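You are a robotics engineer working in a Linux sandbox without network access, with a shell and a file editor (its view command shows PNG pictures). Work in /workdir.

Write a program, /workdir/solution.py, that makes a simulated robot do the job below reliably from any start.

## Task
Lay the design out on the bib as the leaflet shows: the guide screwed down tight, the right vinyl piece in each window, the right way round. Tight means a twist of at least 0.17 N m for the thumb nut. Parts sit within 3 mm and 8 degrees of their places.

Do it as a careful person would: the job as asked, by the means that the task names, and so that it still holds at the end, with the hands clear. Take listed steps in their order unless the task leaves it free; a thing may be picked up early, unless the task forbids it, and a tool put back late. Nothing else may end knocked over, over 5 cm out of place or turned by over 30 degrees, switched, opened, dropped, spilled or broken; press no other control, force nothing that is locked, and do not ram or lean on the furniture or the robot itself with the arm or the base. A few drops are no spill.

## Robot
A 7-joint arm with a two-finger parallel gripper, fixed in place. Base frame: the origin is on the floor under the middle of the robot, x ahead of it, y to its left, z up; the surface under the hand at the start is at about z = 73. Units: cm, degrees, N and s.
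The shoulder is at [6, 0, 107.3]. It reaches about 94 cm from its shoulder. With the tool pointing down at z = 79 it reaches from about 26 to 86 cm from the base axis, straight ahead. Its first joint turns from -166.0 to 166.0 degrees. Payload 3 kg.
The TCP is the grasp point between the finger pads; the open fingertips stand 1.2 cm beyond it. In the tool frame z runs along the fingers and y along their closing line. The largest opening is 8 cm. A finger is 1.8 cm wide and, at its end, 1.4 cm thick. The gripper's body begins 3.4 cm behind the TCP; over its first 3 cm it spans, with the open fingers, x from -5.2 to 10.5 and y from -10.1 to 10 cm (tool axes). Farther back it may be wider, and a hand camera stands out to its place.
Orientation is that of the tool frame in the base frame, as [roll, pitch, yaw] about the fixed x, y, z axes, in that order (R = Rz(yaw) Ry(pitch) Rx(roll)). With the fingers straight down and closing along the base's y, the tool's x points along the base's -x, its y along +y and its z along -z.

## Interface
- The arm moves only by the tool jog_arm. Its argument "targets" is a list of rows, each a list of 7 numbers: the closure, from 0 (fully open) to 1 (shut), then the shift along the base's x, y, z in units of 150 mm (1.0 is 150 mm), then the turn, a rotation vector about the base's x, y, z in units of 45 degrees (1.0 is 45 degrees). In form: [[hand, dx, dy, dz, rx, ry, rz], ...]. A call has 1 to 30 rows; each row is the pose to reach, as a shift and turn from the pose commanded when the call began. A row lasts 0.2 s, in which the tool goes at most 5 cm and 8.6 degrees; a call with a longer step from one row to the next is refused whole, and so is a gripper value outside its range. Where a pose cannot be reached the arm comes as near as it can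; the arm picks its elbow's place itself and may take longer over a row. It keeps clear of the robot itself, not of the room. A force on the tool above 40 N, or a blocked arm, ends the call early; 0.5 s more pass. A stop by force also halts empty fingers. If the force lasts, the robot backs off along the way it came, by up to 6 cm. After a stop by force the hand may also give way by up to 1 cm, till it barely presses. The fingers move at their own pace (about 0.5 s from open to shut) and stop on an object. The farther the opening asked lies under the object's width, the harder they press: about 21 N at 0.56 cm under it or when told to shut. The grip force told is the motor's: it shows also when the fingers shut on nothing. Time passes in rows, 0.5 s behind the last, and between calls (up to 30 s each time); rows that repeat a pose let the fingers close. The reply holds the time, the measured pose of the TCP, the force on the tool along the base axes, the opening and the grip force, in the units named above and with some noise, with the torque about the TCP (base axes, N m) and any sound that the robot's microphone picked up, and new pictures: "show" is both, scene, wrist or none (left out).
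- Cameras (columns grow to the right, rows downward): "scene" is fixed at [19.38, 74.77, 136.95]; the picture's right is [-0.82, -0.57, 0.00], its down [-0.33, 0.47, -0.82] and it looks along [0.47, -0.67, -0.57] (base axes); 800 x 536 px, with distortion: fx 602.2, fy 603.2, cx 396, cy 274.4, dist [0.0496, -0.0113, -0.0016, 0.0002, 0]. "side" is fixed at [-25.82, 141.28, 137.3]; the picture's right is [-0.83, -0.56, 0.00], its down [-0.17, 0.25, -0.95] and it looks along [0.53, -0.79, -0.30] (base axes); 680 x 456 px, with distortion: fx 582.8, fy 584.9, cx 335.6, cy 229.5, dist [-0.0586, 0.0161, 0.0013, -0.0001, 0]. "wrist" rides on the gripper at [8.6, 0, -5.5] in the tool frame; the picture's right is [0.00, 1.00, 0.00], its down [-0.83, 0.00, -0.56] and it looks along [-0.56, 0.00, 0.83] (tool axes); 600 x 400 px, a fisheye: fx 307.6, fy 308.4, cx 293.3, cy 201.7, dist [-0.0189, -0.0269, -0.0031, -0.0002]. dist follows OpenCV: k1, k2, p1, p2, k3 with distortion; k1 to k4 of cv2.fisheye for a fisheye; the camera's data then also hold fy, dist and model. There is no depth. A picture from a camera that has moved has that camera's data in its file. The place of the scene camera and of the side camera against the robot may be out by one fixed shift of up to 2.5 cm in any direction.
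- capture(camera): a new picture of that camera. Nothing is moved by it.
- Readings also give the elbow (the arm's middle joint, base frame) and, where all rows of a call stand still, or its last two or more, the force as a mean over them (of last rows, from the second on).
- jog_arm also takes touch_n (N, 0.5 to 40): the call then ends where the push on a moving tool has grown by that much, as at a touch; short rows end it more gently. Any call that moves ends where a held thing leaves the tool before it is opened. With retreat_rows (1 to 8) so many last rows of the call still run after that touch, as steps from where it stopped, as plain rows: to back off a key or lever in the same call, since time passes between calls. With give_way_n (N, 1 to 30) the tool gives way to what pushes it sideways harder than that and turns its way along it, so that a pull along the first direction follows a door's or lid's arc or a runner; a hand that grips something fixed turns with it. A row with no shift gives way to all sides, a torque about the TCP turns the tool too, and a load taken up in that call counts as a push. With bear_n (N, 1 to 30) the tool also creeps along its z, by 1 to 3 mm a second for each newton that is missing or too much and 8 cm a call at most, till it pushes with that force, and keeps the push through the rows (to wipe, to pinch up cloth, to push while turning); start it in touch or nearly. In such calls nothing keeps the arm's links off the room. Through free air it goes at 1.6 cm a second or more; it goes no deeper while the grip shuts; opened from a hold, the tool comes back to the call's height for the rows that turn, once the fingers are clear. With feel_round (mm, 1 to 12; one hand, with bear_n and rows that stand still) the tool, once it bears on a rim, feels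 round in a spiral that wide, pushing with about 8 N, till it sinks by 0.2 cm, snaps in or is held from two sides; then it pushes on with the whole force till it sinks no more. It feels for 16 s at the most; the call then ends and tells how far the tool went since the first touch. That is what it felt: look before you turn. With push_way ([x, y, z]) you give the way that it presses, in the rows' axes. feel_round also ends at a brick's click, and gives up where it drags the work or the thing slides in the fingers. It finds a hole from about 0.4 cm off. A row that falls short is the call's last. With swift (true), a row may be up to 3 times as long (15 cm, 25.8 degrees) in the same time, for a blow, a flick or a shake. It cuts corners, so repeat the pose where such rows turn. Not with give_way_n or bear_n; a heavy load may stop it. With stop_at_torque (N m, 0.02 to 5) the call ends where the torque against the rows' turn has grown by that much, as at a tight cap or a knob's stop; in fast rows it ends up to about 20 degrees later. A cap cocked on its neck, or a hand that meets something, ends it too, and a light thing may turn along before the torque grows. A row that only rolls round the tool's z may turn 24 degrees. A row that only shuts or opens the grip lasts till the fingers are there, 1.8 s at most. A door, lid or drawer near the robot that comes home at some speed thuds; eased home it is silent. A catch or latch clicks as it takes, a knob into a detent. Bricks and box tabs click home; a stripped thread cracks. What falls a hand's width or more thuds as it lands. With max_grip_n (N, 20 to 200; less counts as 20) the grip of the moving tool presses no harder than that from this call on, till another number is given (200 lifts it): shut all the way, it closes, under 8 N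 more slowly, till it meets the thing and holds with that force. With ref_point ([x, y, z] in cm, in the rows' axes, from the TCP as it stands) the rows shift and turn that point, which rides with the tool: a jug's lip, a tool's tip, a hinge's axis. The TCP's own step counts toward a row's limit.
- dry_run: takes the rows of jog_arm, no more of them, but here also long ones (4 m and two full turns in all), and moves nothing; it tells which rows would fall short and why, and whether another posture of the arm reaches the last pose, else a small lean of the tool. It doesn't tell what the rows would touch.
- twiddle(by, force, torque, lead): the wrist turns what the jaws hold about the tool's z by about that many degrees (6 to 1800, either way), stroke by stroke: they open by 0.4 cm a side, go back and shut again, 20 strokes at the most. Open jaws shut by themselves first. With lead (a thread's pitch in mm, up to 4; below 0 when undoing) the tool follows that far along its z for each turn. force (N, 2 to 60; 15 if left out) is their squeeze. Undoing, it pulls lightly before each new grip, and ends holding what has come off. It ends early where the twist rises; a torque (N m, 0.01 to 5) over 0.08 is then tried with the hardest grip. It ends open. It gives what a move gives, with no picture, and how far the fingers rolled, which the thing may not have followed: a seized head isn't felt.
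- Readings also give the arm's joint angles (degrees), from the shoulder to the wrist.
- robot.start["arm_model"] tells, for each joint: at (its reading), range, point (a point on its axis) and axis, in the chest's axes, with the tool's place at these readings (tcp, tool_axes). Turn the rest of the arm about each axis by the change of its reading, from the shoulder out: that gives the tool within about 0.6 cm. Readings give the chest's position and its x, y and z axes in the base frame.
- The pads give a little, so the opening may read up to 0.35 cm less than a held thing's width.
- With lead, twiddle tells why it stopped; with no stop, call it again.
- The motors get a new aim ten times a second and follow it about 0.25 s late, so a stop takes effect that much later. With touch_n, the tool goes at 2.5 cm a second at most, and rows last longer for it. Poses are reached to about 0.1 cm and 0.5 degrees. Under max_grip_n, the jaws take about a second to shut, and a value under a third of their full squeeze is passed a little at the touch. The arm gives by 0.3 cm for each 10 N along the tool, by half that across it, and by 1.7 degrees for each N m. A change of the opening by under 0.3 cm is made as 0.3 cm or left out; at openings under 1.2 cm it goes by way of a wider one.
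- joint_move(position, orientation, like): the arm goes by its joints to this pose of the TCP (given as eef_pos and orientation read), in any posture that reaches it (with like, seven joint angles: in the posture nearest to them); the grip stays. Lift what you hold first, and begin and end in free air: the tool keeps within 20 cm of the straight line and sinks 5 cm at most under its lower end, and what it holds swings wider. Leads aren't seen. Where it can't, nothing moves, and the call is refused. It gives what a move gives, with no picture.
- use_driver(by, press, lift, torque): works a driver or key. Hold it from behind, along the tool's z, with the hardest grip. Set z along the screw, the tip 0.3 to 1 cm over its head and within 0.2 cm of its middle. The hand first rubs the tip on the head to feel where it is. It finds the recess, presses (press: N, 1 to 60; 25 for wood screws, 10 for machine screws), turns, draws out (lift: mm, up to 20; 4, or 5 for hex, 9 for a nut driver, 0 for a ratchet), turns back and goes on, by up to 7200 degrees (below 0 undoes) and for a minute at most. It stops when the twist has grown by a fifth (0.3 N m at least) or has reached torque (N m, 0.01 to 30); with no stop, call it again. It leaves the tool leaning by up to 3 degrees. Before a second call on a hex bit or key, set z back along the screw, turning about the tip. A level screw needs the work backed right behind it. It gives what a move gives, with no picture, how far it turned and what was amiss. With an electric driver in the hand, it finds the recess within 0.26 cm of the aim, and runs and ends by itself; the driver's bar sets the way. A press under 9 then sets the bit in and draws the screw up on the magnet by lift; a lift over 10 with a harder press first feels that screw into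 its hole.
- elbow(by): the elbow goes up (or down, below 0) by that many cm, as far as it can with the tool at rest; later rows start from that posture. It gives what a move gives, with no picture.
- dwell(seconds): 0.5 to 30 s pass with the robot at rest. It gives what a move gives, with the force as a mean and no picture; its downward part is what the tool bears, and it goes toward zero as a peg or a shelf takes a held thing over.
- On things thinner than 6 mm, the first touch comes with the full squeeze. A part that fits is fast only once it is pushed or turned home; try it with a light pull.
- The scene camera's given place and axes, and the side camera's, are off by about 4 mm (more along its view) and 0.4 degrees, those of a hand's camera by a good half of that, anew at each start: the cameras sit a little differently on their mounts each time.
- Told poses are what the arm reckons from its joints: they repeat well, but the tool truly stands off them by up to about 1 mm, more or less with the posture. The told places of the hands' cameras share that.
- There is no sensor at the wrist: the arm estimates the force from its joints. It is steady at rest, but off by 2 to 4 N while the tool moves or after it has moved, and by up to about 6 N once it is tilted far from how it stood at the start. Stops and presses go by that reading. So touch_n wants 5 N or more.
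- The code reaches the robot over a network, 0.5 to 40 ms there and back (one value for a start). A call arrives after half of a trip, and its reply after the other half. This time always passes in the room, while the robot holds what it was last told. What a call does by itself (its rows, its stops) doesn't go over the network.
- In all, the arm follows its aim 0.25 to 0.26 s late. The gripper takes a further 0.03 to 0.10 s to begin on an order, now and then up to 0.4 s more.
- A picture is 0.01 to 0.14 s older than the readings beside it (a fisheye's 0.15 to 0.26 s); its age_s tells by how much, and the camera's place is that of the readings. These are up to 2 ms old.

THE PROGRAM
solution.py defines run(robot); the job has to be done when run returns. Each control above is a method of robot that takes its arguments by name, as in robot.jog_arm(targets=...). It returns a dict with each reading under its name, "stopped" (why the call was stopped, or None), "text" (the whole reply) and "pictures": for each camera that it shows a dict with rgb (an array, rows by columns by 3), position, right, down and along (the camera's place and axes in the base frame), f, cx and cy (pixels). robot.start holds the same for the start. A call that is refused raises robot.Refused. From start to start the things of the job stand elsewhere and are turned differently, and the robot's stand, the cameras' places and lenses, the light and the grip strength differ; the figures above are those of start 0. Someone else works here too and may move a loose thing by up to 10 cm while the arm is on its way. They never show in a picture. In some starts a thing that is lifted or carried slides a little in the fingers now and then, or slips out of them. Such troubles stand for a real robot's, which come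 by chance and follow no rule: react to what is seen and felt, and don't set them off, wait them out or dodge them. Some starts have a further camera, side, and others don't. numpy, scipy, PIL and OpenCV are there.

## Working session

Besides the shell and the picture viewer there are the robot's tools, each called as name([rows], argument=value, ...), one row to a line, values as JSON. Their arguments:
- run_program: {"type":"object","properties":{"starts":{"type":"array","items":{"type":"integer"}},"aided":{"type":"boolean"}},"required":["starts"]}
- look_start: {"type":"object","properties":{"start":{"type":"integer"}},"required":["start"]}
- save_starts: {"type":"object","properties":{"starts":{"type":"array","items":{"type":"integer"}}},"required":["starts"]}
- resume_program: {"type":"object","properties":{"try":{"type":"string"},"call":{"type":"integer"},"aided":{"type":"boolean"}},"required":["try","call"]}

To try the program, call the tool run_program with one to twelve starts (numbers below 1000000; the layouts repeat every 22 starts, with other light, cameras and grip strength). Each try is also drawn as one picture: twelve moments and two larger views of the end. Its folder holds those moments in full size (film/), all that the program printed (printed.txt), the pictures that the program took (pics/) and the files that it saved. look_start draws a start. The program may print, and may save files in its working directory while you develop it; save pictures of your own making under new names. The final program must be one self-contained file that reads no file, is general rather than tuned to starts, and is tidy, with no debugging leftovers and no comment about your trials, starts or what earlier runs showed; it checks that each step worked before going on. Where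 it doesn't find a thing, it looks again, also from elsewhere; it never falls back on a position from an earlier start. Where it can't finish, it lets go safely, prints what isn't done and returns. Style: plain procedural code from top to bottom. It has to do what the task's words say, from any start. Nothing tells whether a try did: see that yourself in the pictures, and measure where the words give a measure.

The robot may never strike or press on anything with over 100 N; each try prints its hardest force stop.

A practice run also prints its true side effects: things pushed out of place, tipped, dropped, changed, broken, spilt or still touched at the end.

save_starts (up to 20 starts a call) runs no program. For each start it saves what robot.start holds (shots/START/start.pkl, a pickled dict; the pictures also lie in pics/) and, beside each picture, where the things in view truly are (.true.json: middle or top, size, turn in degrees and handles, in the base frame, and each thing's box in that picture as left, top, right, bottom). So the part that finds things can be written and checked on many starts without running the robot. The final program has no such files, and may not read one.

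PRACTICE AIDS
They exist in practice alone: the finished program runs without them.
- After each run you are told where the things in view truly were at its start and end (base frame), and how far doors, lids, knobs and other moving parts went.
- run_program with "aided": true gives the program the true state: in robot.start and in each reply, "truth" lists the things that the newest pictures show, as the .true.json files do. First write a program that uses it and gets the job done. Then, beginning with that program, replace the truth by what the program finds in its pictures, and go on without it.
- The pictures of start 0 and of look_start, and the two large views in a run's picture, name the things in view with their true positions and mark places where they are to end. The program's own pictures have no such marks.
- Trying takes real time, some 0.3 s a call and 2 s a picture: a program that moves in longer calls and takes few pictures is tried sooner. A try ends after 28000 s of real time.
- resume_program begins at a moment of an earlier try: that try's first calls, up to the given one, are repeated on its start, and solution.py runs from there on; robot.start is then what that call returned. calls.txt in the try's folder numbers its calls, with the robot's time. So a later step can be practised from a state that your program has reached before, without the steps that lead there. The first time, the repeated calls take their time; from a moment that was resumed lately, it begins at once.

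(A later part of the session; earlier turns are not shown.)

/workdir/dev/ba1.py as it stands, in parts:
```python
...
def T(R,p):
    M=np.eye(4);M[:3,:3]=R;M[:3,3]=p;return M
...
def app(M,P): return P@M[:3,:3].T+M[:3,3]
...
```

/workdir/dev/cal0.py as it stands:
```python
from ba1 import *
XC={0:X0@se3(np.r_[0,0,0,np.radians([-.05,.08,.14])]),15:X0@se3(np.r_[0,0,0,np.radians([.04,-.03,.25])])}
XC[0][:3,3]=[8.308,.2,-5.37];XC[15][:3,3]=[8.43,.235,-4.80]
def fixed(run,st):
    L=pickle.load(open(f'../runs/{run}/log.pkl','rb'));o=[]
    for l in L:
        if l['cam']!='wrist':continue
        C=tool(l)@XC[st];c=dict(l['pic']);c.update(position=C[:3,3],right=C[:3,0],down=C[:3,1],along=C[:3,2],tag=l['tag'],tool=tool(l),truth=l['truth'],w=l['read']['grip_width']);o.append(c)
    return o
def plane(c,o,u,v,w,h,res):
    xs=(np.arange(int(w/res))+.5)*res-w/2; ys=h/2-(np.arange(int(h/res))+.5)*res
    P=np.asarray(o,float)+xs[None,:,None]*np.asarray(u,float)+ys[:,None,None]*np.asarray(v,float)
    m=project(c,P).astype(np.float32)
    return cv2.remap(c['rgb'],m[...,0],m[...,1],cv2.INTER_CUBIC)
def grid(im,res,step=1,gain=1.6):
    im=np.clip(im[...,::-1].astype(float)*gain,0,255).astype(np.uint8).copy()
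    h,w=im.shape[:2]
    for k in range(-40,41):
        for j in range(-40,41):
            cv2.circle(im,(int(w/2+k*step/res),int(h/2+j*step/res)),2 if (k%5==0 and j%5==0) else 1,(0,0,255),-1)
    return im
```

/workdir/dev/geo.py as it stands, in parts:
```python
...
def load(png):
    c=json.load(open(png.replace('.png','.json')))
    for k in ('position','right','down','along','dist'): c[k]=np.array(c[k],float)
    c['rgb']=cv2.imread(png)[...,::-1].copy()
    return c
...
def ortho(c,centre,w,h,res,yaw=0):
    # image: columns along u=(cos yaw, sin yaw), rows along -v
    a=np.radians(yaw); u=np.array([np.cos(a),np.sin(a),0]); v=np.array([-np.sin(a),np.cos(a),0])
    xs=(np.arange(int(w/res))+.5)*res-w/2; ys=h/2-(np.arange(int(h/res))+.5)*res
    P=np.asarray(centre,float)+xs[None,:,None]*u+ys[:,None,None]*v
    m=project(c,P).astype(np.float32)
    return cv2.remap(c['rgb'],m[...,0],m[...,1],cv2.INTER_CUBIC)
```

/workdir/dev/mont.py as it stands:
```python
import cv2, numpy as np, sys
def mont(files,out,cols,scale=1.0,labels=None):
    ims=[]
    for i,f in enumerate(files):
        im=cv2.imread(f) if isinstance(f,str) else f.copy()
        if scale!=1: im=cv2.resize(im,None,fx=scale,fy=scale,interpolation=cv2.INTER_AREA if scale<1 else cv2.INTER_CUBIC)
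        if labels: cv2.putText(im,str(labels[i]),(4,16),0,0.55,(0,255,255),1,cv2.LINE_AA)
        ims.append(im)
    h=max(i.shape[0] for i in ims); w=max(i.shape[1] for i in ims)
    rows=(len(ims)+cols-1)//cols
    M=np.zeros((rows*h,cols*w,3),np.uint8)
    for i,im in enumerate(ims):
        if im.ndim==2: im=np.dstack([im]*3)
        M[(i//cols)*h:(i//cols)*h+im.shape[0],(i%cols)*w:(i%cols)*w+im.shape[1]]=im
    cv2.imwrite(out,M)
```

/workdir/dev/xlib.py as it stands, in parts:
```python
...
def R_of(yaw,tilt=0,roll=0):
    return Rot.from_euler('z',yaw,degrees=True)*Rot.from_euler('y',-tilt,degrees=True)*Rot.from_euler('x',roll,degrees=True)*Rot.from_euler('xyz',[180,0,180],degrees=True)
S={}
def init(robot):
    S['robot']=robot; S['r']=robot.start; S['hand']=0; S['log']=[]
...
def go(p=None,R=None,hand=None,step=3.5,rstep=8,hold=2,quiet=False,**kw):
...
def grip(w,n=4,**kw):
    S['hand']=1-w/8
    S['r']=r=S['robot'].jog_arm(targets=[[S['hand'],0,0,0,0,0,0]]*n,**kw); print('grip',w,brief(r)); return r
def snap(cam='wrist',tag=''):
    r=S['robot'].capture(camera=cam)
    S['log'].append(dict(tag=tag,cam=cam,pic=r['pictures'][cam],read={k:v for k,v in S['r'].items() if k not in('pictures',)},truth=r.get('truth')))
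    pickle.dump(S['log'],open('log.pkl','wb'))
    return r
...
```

View /workdir/dev/a.png

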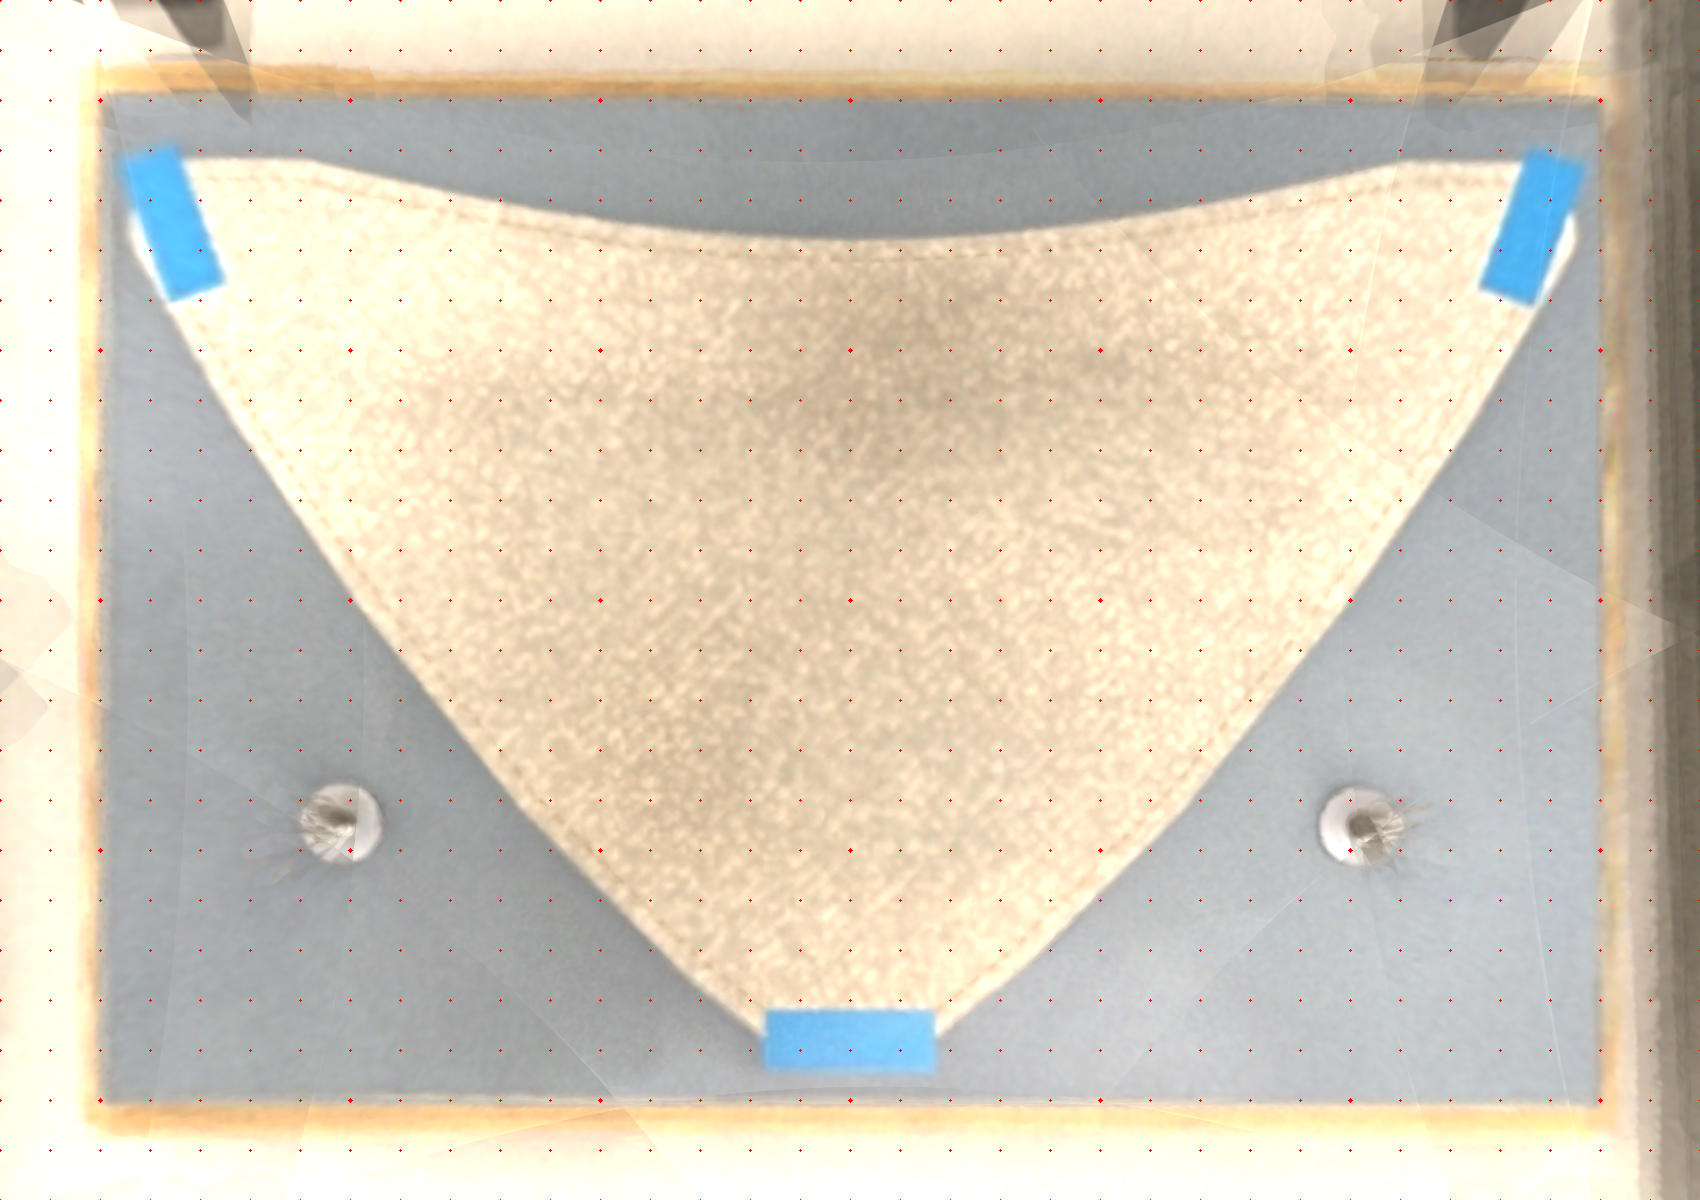

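View /workdir/dev/b.png

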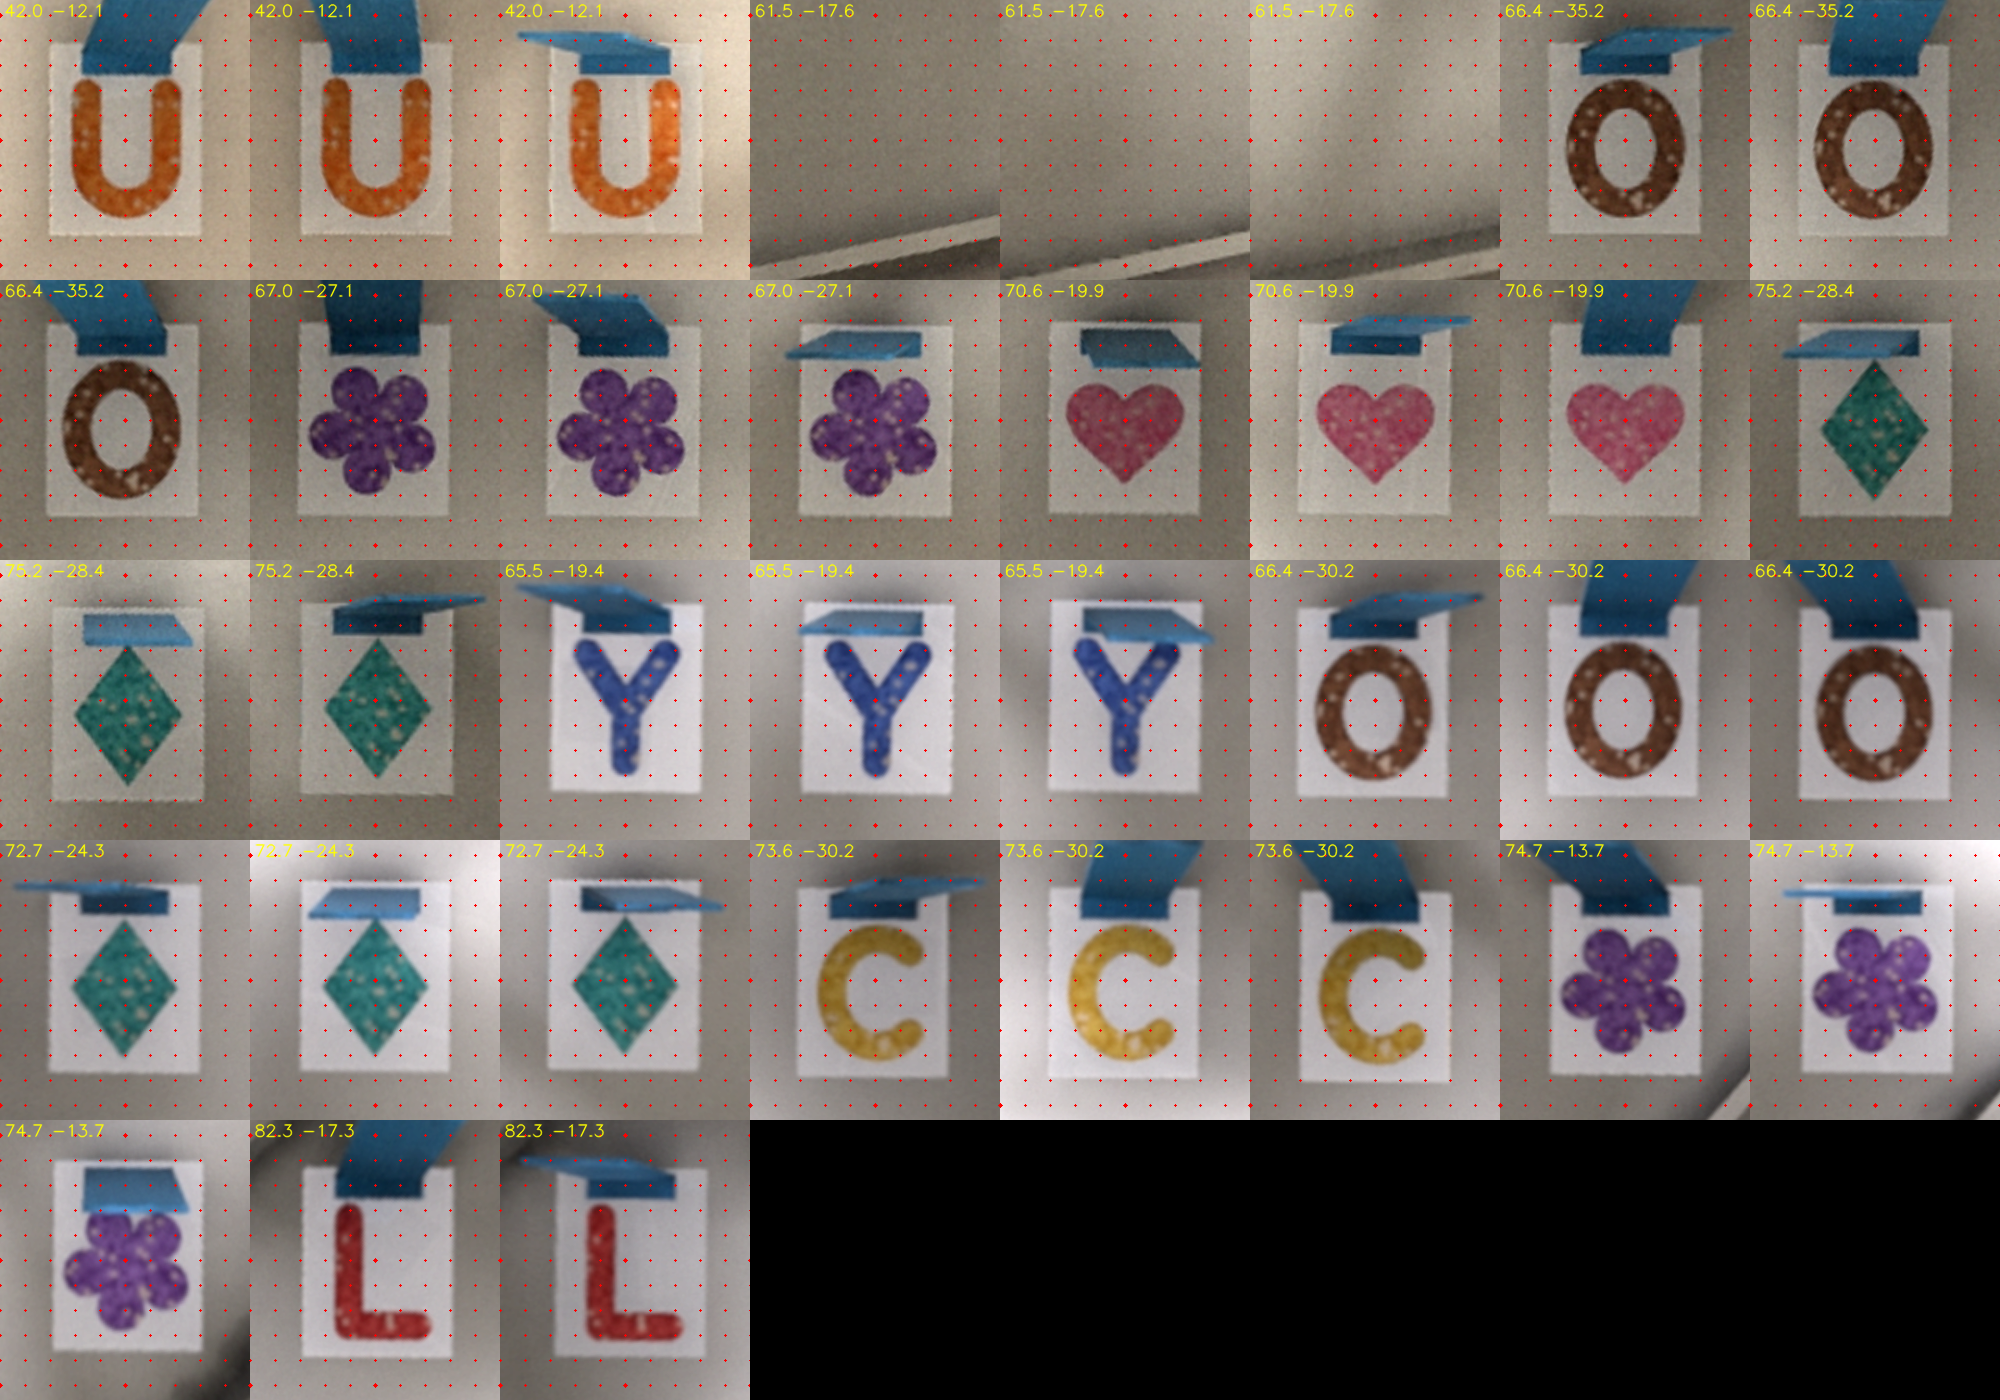

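```bash
cd /workdir/dev; cat > o4.py <<'E'
from cal0 import *
from mont import mont
C=fixed('005_start0',0)
G=T(Rot.from_euler('z',-178.8,degrees=True).as_matrix(),[69.32,41.02,73.88])
ims=[]
def side(c,o,h,gain):
    d=c['position']-o;u=np.cross([0,0,1],d);u/=np.linalg.norm(u)
    return grid(plane(c,o+[0,0,h],u,[0,0,1],4,5,.01),.01,.5,gain)
k=app(G,np.array([0,6.8,0]))
for c in (C[5],C[6],C[7]): ims.append(side(c,k,1.5,3))
ims.append(grid(ortho(C[7],k,4,5,.01,-178.8),.01,.5,3))
ims.append(grid(ortho(C[7],k+[0,0,2.72],4,5,.01,-178.8),.01,.5,3))
n=np.array([58.1,28.6,73.5])
ims.append(side(C[5],n,1,2))
for c in C[4:6]: ims.append(grid(ortho(c,n+[0,0,1.4],4,5,.01,0),.01,.5,2))
g=[c for c in fixed('006_start0',0) if c['tag']=='guide']
ims.append(grid(np.median([ortho(c,app(G,np.array([10.2,-5.9,0])),4,5,.01,-178.8) for c in g[:8]],0),.01,.5,2))
ims.append(grid(ortho(C[7],app(G,np.array([0,1.8,0])),4,5,.01,-178.8),.01,.5,2))
mont(ims,'a.png',5)
E
python3 o4.py
```

```text
(no output)
```

View /workdir/dev/a.png

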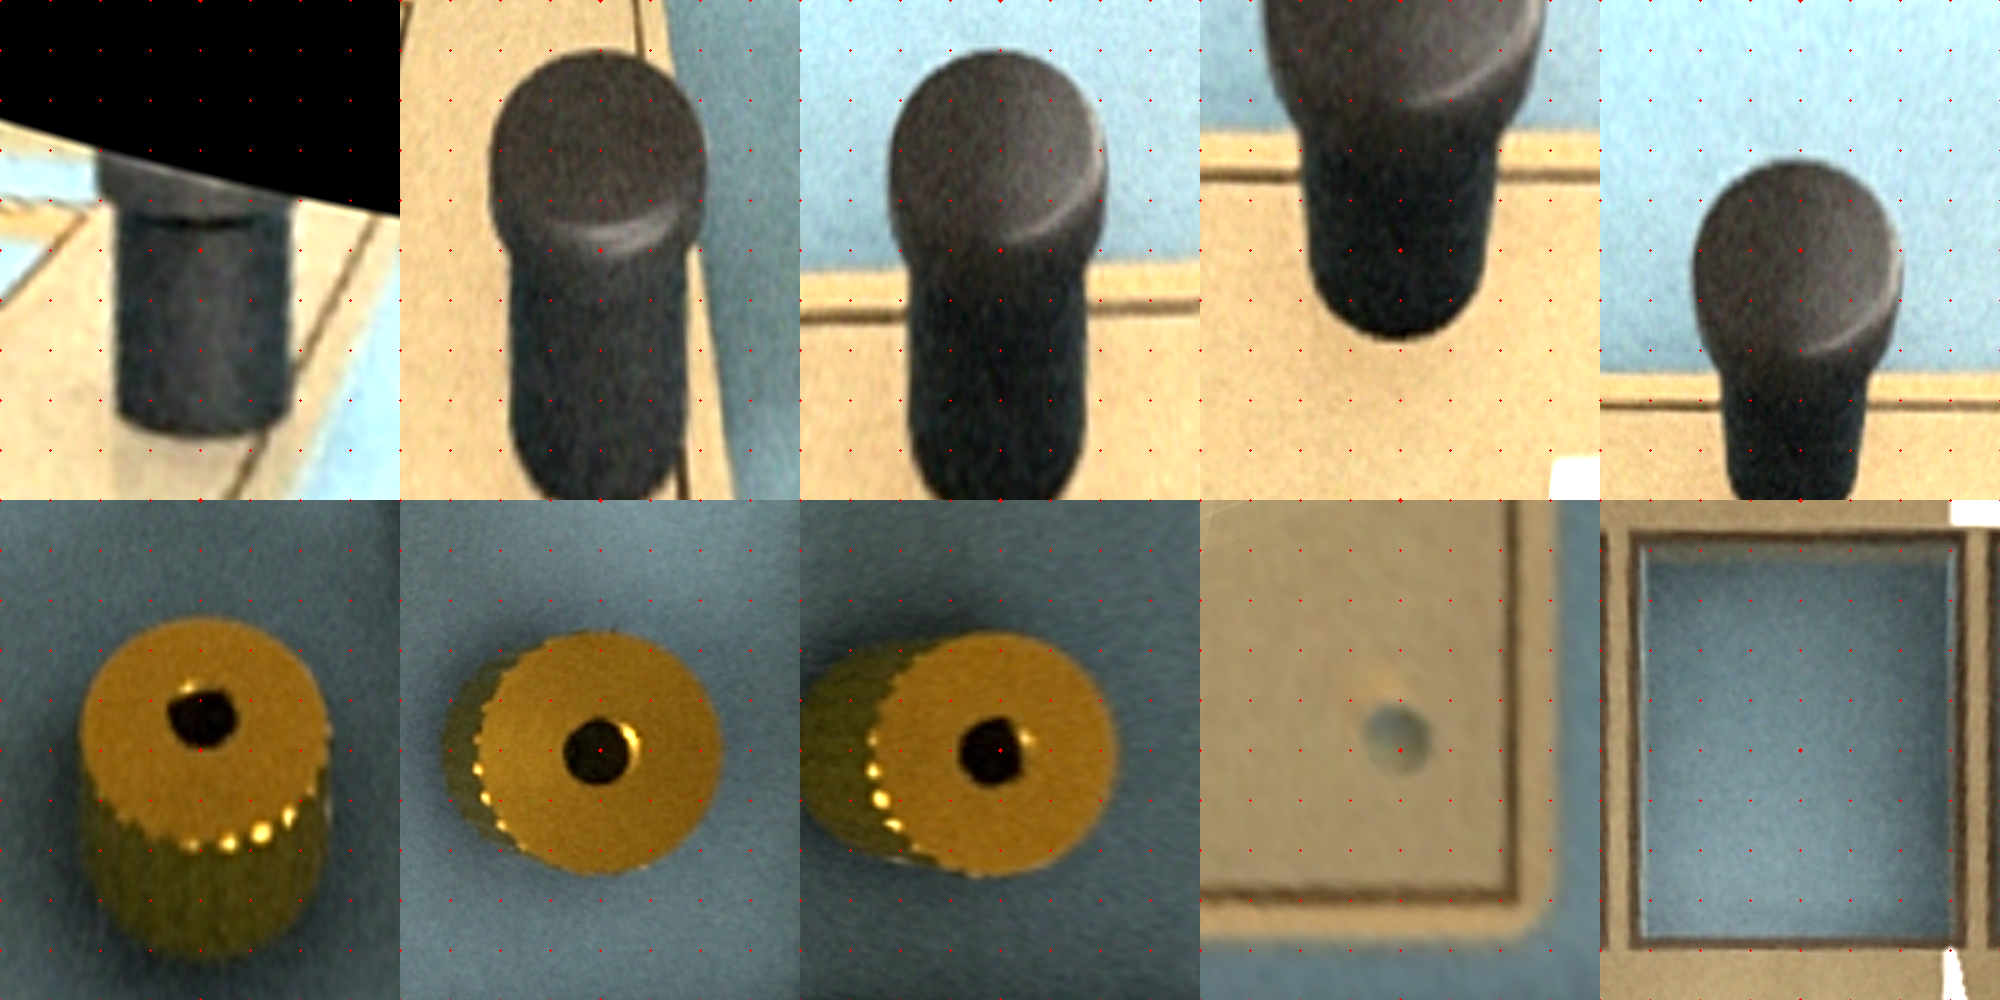

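```bash
cd /workdir; cat >> dev/xlib.py <<'E'
def frame(x,y,z,yaw):
    R=Rot.from_euler('z',yaw,degrees=True); return lambda a,b,c=0: np.array([x,y,z])+R.apply([a,b,c])
def tell(name):
    r=S['r']
    for t in r.get('truth',[]):
        if name in t['name']: print('   TRUTH',t['name'],t['centre'],t['yaw'],t['tilt'],t['foot_top_z'])
def brief(r):
    skip=('chest','elbow','joints allow','joint angles','clock','ft_force')
    return ' | '.join(l for l in r['text'].split('\n') if not l.startswith(skip))
def fine(p,R,n=2):
    for _ in range(n): r=go(p,R,quiet=True,hold=3)
    print('fine',np.round(p,2),brief(r))
def see(name,tag=''):
    r=snap(tag=tag)
    for t in r['truth']:
        if name in t['name']: print('   TRUTH',t['name'],t['centre'],t['yaw'],t['tilt'],t['foot_top_z'])
E
cat > dev/x3.py <<'E'
def run(robot):
    init(robot)
    G=frame(69.32,41.02,73.88,-178.8); J=frame(67.87,3.42,75.34,-91.4)
    go(G(0,6.8,12),R_of(1.2),hand=0.5)
    go(G(0,6.8,4),R_of(1.2))
    fine(G(0,6.8,1.35),R_of(1.2))
    see('placement')
    grip(0)
    see('placement')
    go(G(0,6.8,3),R_of(1.2),step=0.5)
    see('placement')
    go(G(0,6.8,7),R_of(1.2),step=1)
    see('placement')
    go(J(0,8.1,5.5),R_of(88.6),step=2,rstep=4)
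    see('placement')
    snap('scene')
    fine(J(0,8.1,0.35+1.35+2.3),R_of(88.6))
    see('placement')
    for k in range(7):
        r=go(J(0,8.1,0.35+1.35+1.8-0.3*k),R_of(88.6),step=0.15,touch_n=8)
        see('placement')
        if r['stopped']: break
    grip(4)
    go(J(0,8.1,8),R_of(88.6))
    see('placement'); see('pressing')
    snap('scene')
E
cat dev/xlib.py dev/x3.py > solution.py
```

```text
(no output)
```

run_program(starts=[0], aided=true)

```text
start 0: the program ran to its end; ended at 36 s after 36 calls; force stops 0; side effects: none; picture: runs/007_start0/film.png
truly, at the start (base frame, cm): pressing jig middle [67.9, 3.4, 75.0], turned -91.0 degrees; vinyl letter middle [61.5, -17.6, 74.5], turned 168.0 degrees; vinyl letter middle [42.0, -12.1, 74.0], turned -134.0 degrees; vinyl heart motif middle [70.6, -19.9, 74.5], turned -15.0 degrees; vinyl letter middle [82.1, -22.9, 74.5], turned 95.0 degrees; vinyl letter middle [81.6, -35.6, 74.5], turned 39.0 degrees; vinyl diamond motif middle [75.2, -28.4, 74.5], turned 53.0 degrees; vinyl letter middle [82.6, -29.6, 74.5], turned 63.0 degrees; vinyl flower motif middle [67.0, -27.1, 74.5], turned -177.0 degrees; placement guide middle [69.3, 40.9, 75.0], turned -179.0 degrees; thumb nut middle [58.1, 28.6, 74.2], turned 43.0 degrees; thumb nut middle [81.7, 28.6, 74.2], turned -94.0 degrees; vinyl star motif middle [59.2, -28.0, 74.5], turned -98.0 degrees; transfer tray middle [70.0, -28.0, 73.6], turned -90.0 degrees; vinyl ring motif middle [66.4, -35.2, 74.5], turned -85.0 degrees
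truly, at the end (base frame, cm): pressing jig middle [67.9, 3.4, 75.0], turned -91.0 degrees; vinyl letter middle [61.5, -17.6, 74.5], turned 168.0 degrees; vinyl letter middle [42.0, -12.1, 74.0], turned -134.0 degrees; vinyl heart motif middle [70.6, -19.9, 74.5], turned -15.0 degrees; vinyl letter middle [82.1, -22.9, 74.5], turned 95.0 degrees; vinyl letter middle [81.6, -35.6, 74.5], turned 39.0 degrees; vinyl diamond motif middle [75.2, -28.4, 74.5], turned 53.0 degrees; vinyl letter middle [82.6, -29.6, 74.5], turned 63.0 degrees; vinyl flower motif middle [67.0, -27.1, 74.5], turned -177.0 degrees; placement guide middle [69.3, 3.4, 76.9], turned -91.0 degrees; thumb nut middle [58.1, 28.6, 74.2], turned 43.0 degrees; thumb nut middle [81.7, 28.6, 74.2], turned -94.0 degrees; bib design leaflet middle [96.5, 4.5, 86.3], turned -90.0 degrees; transfer tray middle [70.0, -28.0, 73.6], turned -90.0 degrees; guide tray middle [69.4, 37.8, 73.6], turned -89.0 degrees; vinyl star motif middle [59.2, -28.0, 74.5], turned -98.0 degrees
 3.24, 79.27] | orientation: [180.0, 0.0, -91.5] | mean force: [-1.99, 0.75, -1.02] | moment: [0.13, -0.12, 0.11] | grip_width: 1.8 | finger_force: 21.2
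   TRUTH placement guide [69.2, 3.4, 79.1] -91.0 0 [77.5, 80.7]
go [75.97  3.22 78.84] eef_pos: [75.96, 3.22, 78.85] | orientation: [180.0, 0.0, -91.5] | mean force: [-0.46, -1.18, 0.13] | moment: [0.37, 0.15, 0.15] | grip_width: 1.8 | finger_force: 21.1
   TRUTH placement guide [69.3, 3.4, 78.7] -91.0 0 [77.0, 80.3]
go [75.97  3.22 78.54] eef_pos: [75.95, 3.21, 78.55] | orientation: [180.0, 0.0, -91.5] | mean force: [-2.78, 0.23, -0.79] | moment: [0.15, -0.26, 0.13] | grip_width: 1.8 | finger_force: 21.3
   TRUTH placement guide [69.3, 3.4, 78.3] -91.0 0 [76.7, 80.0]
go [75.97  3.22 78.24] eef_pos: [75.97, 3.21, 78.25] | orientation: [-179.9, 0.0, -91.5] | mean force: [-0.86, -0.76, -0.33] | moment: [0.26, -0.08, 0.07] | grip_width: 1.8 | finger_force: 21.6
   TRUTH placement guide [69.3, 3.4, 78.0] -91.0 0 [76.4, 79.7]
go [75.97  3.22 77.94] eef_pos: [75.98, 3.23, 77.99] | orientation: [-179.9, 0.0, -91.1] | mean force: [-2.63, -0.54, 1.01] | moment: [0.19, -0.07, -0.01] | grip_width: 1.8 | finger_force: 20.4
   TRUTH placement guide [69.3, 3.4, 77.8] -91.0 0 [76.2, 79.4]
go [75.97  3.22 77.64] eef_pos: [75.97, 3.22, 77.62] | orientation: [-180.0, 0.1, -91.4] | mean force: [-1.48, -0.78, 0.64] | moment: [0.1, -0.15, 0.17] | grip_width: 1.8 | finger_force: 21.1
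   TRUTH placement guide [69.3, 3.4, 77.4] -91.0 0 [75.8, 79.0]
go [75.97  3.22 77.34] eef_pos: [75.98, 3.23, 77.37] | orientation: [-180.0, 0.1, -91.4] | mean force: [-2.01, -0.45, 0.42] | moment: [0.09, -0.13, 0.05] | grip_width: 1.8 | finger_force: 20.9
   TRUTH placement guide [69.3, 3.4, 77.2] -91.0 0 [75.6, 78.8]
go [75.97  3.22 77.04] eef_pos: [76.04, 3.22, 77.11] | orientation: [179.8, -0.2, -91.4] | mean force: [-2.05, -0.9, 1.31] | moment: [0.22, -0.12, 0.13] | grip_width: 1.8 | finger_force: 21.1
   TRUTH placement guide [69.3, 3.4, 76.9] -91.0 0 [75.4, 78.5]
grip 4 eef_pos: [75.96, 3.17, 77.0] | orientation: [179.8, -0.2, -91.4] | mean force: [-1.76, 1.6, 2.8] | moment: [0.0, 0.05, 0.07] | grip_width: 4.0 | finger_force: 0.0
go [75.97  3.22 83.34] eef_pos: [76.0, 3.28, 83.34] | orientation: [-179.9, -0.2, -91.4] | mean force: [-1.47, -0.77, -0.03] | moment: [0.16, 0.07, 0.02] | grip_width: 4.0 | finger_force: 0.1
   TRUTH placement guide [69.3, 3.4, 76.9] -91.0 0 [75.4, 78.5]
   TRUTH pressing jig [67.9, 3.4, 75.0] -91.0 0 [73.0, 77.1]
```

```bash
cd /workdir; head -22 runs/007_start0/printed.txt | cut -c1-250; tail -3 runs/007_start0/calls.txt; cat > dev/show.py <<'E'
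import sys,pickle,numpy as np
from mont import mont
L=pickle.load(open(f'/workdir/runs/{sys.argv[1]}/log.pkl','rb'))
idx=[int(a) for a in sys.argv[2:]] or range(len(L))
mont([np.clip(L[i]['pic']['rgb'][:400,:600,::-1]*1.3,0,255).astype(np.uint8) for i in idx],'/workdir/dev/a.png',3,1,[f"{i} {L[i]['tag']}" for i in idx])
E
cd dev; python3 show.py 007_start0 0 2 4 6 10 14
cd ..; cat > dev/x4.py <<'E'
def run(robot):
    init(robot); S['hand']=0.5
    J=frame(67.87,3.42,75.34,-91.4)
    go(J(0,8.1,12),R_of(45))
    go([58.1,28.6,84],R_of(20))
    fine([58.1,28.6,73.5+0.3+1.2],R_of(20))
    see('nut')
    grip(0)
    go([58.1,28.6,82],R_of(20),step=1)
    see('nut')
    go(J(-10.2,-4.5,6),R_of(20))
    fine(J(-10.2,-4.5,1.76+0.3+1.5),R_of(20))
    see('nut')
    for k in range(6):
        r=go(J(-10.2,-4.5,1.76+1.5-0.2*k),R_of(20),step=0.1,hold=3)
        see('nut')
        if r['mean force'][2]>7: break
    for k in range(3):
        S['r']=r=robot.twiddle(by=1800,force=20,torque=0.25,lead=1.0); print('TW',brief(r),r['clock']); print(r.keys())
        see('nut')
E
cat dev/xlib.py dev/x4.py > solution.py
```

```text
go [69.46 34.22 85.88] eef_pos: [69.4, 34.2, 85.84] | orientation: [-180.0, 0.1, -178.8] | mean force: [-1.67, -0.24, 1.6] | moment: [0.31, -0.06, 0.21] | grip_width: 4.0 | finger_force: 0.1
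go [69.46 34.22 77.88] eef_pos: [69.49, 34.22, 77.87] | orientation: [-180.0, 0.1, -178.8] | mean force: [-1.33, 0.58, 1.65] | moment: [0.03, -0.07, 0.15] | grip_width: 4.0 | finger_force: 0.1
fine [69.46 34.22 75.23] eef_pos: [69.42, 34.3, 75.18] | orientation: [-180.0, 0.1, -178.8] | mean force: [-2.05, -0.16, 1.53] | moment: [0.19, -0.2, 0.14] | grip_width: 4.0 | finger_force: 0.1
   TRUTH placement guide [69.3, 40.9, 75.0] -179.0 0 [73.5, 76.6]
grip 0 eef_pos: [69.45, 34.31, 75.22] | orientation: [-179.8, -0.3, -178.8] | mean force: [-0.02, -1.09, 2.05] | moment: [0.3, -0.1, 0.04] | grip_width: 1.78 | finger_force: 21.1
   TRUTH placement guide [69.3, 41.0, 75.0] -179.0 0 [73.5, 76.6]
go [69.46 34.22 76.88] eef_pos: [69.51, 34.2, 76.88] | orientation: [179.9, -0.2, -178.8] | mean force: [-1.51, 0.47, -0.37] | moment: [-0.09, 0.0, -0.07] | grip_width: 1.8 | finger_force: 20.7
   TRUTH placement guide [69.3, 40.9, 76.7] -179.0 0 [75.1, 78.3]
go [69.46 34.22 80.88] eef_pos: [69.45, 34.18, 80.89] | orientation: [179.7, 0.2, -178.8] | mean force: [-1.51, 0.7, -0.89] | moment: [-0.09, -0.04, 0.16] | grip_width: 1.8 | finger_force: 20.5
   TRUTH placement guide [69.3, 40.9, 80.7] -179.0 1 [79.0, 82.4]
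go [75.97  3.22 80.84] eef_pos: [75.99, 3.23, 80.84] | orientation: [-179.8, -0.2, -91.6] | mean force: [-1.22, 0.15, -1.02] | moment: [0.09, -0.03, 0.1] | grip_width: 1.8 | finger_force: 21.2
   TRUTH placement guide [69.3, 3.4, 80.6] -91.0 0 [79.1, 82.2]
fine [75.97  3.22 79.34] eef_pos: [75.93, 3.24, 79.27] | orientation: [180.0, 0.0, -91.5] | mean force: [-1.99, 0.75, -1.02] | moment: [0.13, -0.12, 0.11] | grip_width: 1.8 | finger_force: 21.2
   TRUTH placement guide [69.2, 3.4, 79.1] -91.0 0 [77.5, 80.7]
go [75.97  3.22 78.84] eef_pos: [75.96, 3.22, 78.85] | orientation: [180.0, 0.0, -91.5] | mean force: [-0.46, -1.18, 0.13] | moment: [0.37, 0.15, 0.15] | grip_width: 1.8 | finger_force: 21.1
   TRUTH placement guide [69.3, 3.4, 78.7] -91.0 0 [77.0, 80.3]
go [75.97  3.22 78.54] eef_pos: [75.95, 3.21, 78.55] | orientation: [180.0, 0.0, -91.5] | mean force: [-2.78, 0.23, -0.79] | moment: [0.15, -0.26, 0.13] | grip_width: 1.8 | finger_force: 21.3
   TRUTH placement guide [69.3, 3.4, 78.3] -91.0 0 [76.7, 80.0]
go [75.97  3.22 78.24] eef_pos: [75.97, 3.21, 78.25] | orientation: [-179.9, 0.0, -91.5] | mean force: [-0.86, -0.76, -0.33] | moment: [0.26, -0.08, 0.07] | grip_width: 1.8 | finger_force: 21.6
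   TRUTH placement guide [69.3, 3.4, 78.0] -91.0 0 [76.4, 79.7]
go [75.97  3.22 77.94] eef_pos: [75.98, 3.23, 77.99] | orientation: [-179.9, 0.0, -91.1] | mean force: [-2.63, -0.54, 1.01] | moment: [0.19, -0.07, -0.01] | grip_width: 1.8 | finger_force: 20.4
   TRUTH placement guide [69.3, 3.4, 77.8] -91.0 0 [76.2, 79.4]
34 35.8 s capture
35 35.8 s capture
36 35.9 s capture
```

View /workdir/dev/a.png

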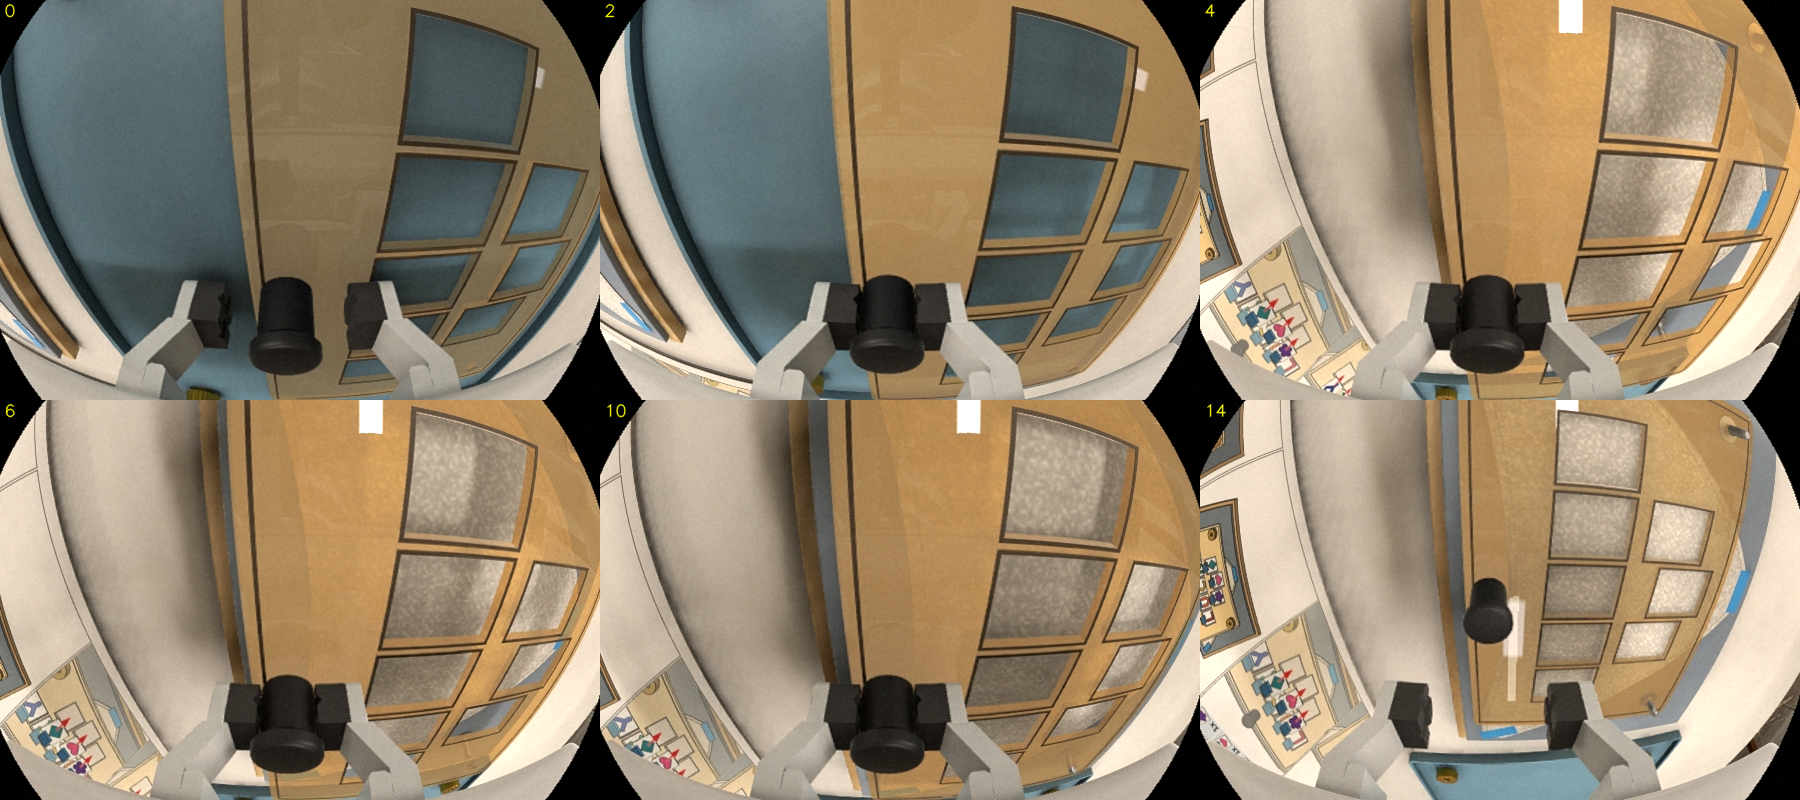

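resume_program(try="runs/007_start0", call=33, aided=true)

```text
start 0: the program ran to its end; ended at 209 s after 30 calls; force stops 0; side effects: none; picture: runs/008_start0/film.png
truly, at the start (base frame, cm): pressing jig middle [67.9, 3.4, 75.0], turned -91.0 degrees; vinyl letter middle [61.5, -17.6, 74.5], turned 168.0 degrees; vinyl letter middle [42.0, -12.1, 74.0], turned -134.0 degrees; vinyl heart motif middle [70.6, -19.9, 74.5], turned -15.0 degrees; vinyl letter middle [82.1, -22.9, 74.5], turned 95.0 degrees; vinyl letter middle [81.6, -35.6, 74.5], turned 39.0 degrees; vinyl diamond motif middle [75.2, -28.4, 74.5], turned 53.0 degrees; vinyl letter middle [82.6, -29.6, 74.5], turned 63.0 degrees; vinyl flower motif middle [67.0, -27.1, 74.5], turned -177.0 degrees; placement guide middle [69.3, 40.9, 75.0], turned -179.0 degrees; thumb nut middle [58.1, 28.6, 74.2], turned 43.0 degrees; thumb nut middle [81.7, 28.6, 74.2], turned -94.0 degrees; vinyl star motif middle [59.2, -28.0, 74.5], turned -98.0 degrees; transfer tray middle [70.0, -28.0, 73.6], turned -90.0 degrees; vinyl ring motif middle [66.4, -35.2, 74.5], turned -85.0 degrees
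truly, at the end (base frame, cm): pressing jig middle [67.8, 3.4, 75.0], turned -91.0 degrees; vinyl letter middle [61.5, -17.6, 74.5], turned 168.0 degrees; vinyl letter middle [42.0, -12.1, 74.0], turned -134.0 degrees; vinyl heart motif middle [70.6, -19.9, 74.5], turned -15.0 degrees; vinyl letter middle [82.1, -22.9, 74.5], turned 95.0 degrees; vinyl letter middle [81.6, -35.6, 74.5], turned 39.0 degrees; vinyl diamond motif middle [75.2, -28.4, 74.5], turned 53.0 degrees; vinyl letter middle [82.6, -29.6, 74.5], turned 63.0 degrees; vinyl flower motif middle [67.0, -27.1, 74.5], turned -177.0 degrees; placement guide middle [69.3, 3.4, 76.9], turned -91.0 degrees; thumb nut middle [63.5, 13.7, 76.5], turned 32.0 degrees; thumb nut middle [81.7, 28.6, 74.2], turned -94.0 degrees; guide tray middle [69.4, 37.8, 73.6], turned -89.0 degrees; bib design leaflet middle [96.5, 4.5, 86.3], turned -90.0 degrees; vinyl star motif middle [59.2, -28.0, 74.5], turned -98.0 degrees; transfer tray middle [70.0, -28.0, 73.6], turned -90.0 degrees
t [63.6, 13.7, 77.2] 43.0 0 [76.5, 77.9]
   TRUTH thumb nut [81.7, 28.6, 74.2] -94.0 0 [73.5, 74.9]
go [63.62 13.73 77.8 ] eef_pos: [63.62, 13.71, 77.93] | orientation: [179.9, 0.0, -159.7] | mean force: [-3.42, 0.22, 2.18] | moment: [0.12, -0.12, 0.13] | grip_width: 2.41 | finger_force: 20.8
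   TRUTH thumb nut [63.6, 13.7, 77.1] 42.0 0 [76.4, 77.8]
   TRUTH thumb nut [81.7, 28.6, 74.2] -94.0 0 [73.5, 74.9]
go [63.62 13.73 77.6 ] eef_pos: [63.63, 13.7, 77.9] | orientation: [179.9, 0.1, -160.2] | mean force: [-5.9, 1.31, 9.92] | moment: [-0.07, -0.07, 0.14] | grip_width: 2.4 | finger_force: 21.6
   TRUTH thumb nut [63.6, 13.7, 77.1] 41.0 0 [76.4, 77.8]
   TRUTH thumb nut [81.7, 28.6, 74.2] -94.0 0 [73.5, 74.9]
TW eef_pos: [63.61, 13.68, 77.53] | orientation: [-179.5, -0.2, 59.3] | mean force: [-1.59, -0.24, 1.9] | moment: [0.07, 0.05, 0.05] | grip_width: 3.78 | finger_force: 0.0 | fingers rolled: 1040.0 | strokes: 7 121.5
dict_keys(['stopped', 'text', 'clock', 'eef_pos', 'orientation', 'ft_force', 'mean force', 'moment', 'grip_width', 'finger_force', 'joint angles', 'elbow', 'chest position', 'chest axes', 'fingers rolled', 'strokes', 'truth', 'pictures'])
   TRUTH thumb nut [63.6, 13.7, 76.8] 75.0 0 [76.1, 77.5]
   TRUTH thumb nut [81.7, 28.6, 74.2] -94.0 0 [73.5, 74.9]
TW eef_pos: [63.61, 13.75, 77.28] | orientation: [179.4, -0.3, 58.5] | mean force: [-1.69, 0.18, 0.12] | moment: [0.1, -0.06, -0.06] | grip_width: 3.78 | finger_force: 0.1 | fingers rolled: 1080.0 | strokes: 7 189.0
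dict_keys(['stopped', 'text', 'clock', 'eef_pos', 'orientation', 'ft_force', 'mean force', 'moment', 'grip_width', 'finger_force', 'joint angles', 'elbow', 'chest position', 'chest axes', 'fingers rolled', 'strokes', 'truth', 'pictures'])
   TRUTH thumb nut [63.6, 13.7, 76.5] 74.0 0 [75.8, 77.2]
   TRUTH thumb nut [81.7, 28.6, 74.2] -94.0 0 [73.5, 74.9]
TW eef_pos: [63.52, 13.77, 77.33] | orientation: [-179.6, 0.4, -103.2] | mean force: [-1.12, 1.89, 0.36] | moment: [-0.13, -0.06, -0.03] | grip_width: 3.78 | finger_force: 0.0 | fingers rolled: 32.0 | strokes: 2 | stopped: the twist at the wrist rose to the torque asked for 208.9
dict_keys(['stopped', 'text', 'clock', 'eef_pos', 'orientation', 'ft_force', 'mean force', 'moment', 'grip_width', 'finger_force', 'joint angles', 'elbow', 'chest position', 'chest axes', 'fingers rolled', 'strokes', 'truth', 'pictures'])
   TRUTH thumb nut [63.5, 13.7, 76.5] 32.0 0 [75.8, 77.2]
   TRUTH thumb nut [81.7, 28.6, 74.2] -94.0 0 [73.5, 74.9]
```

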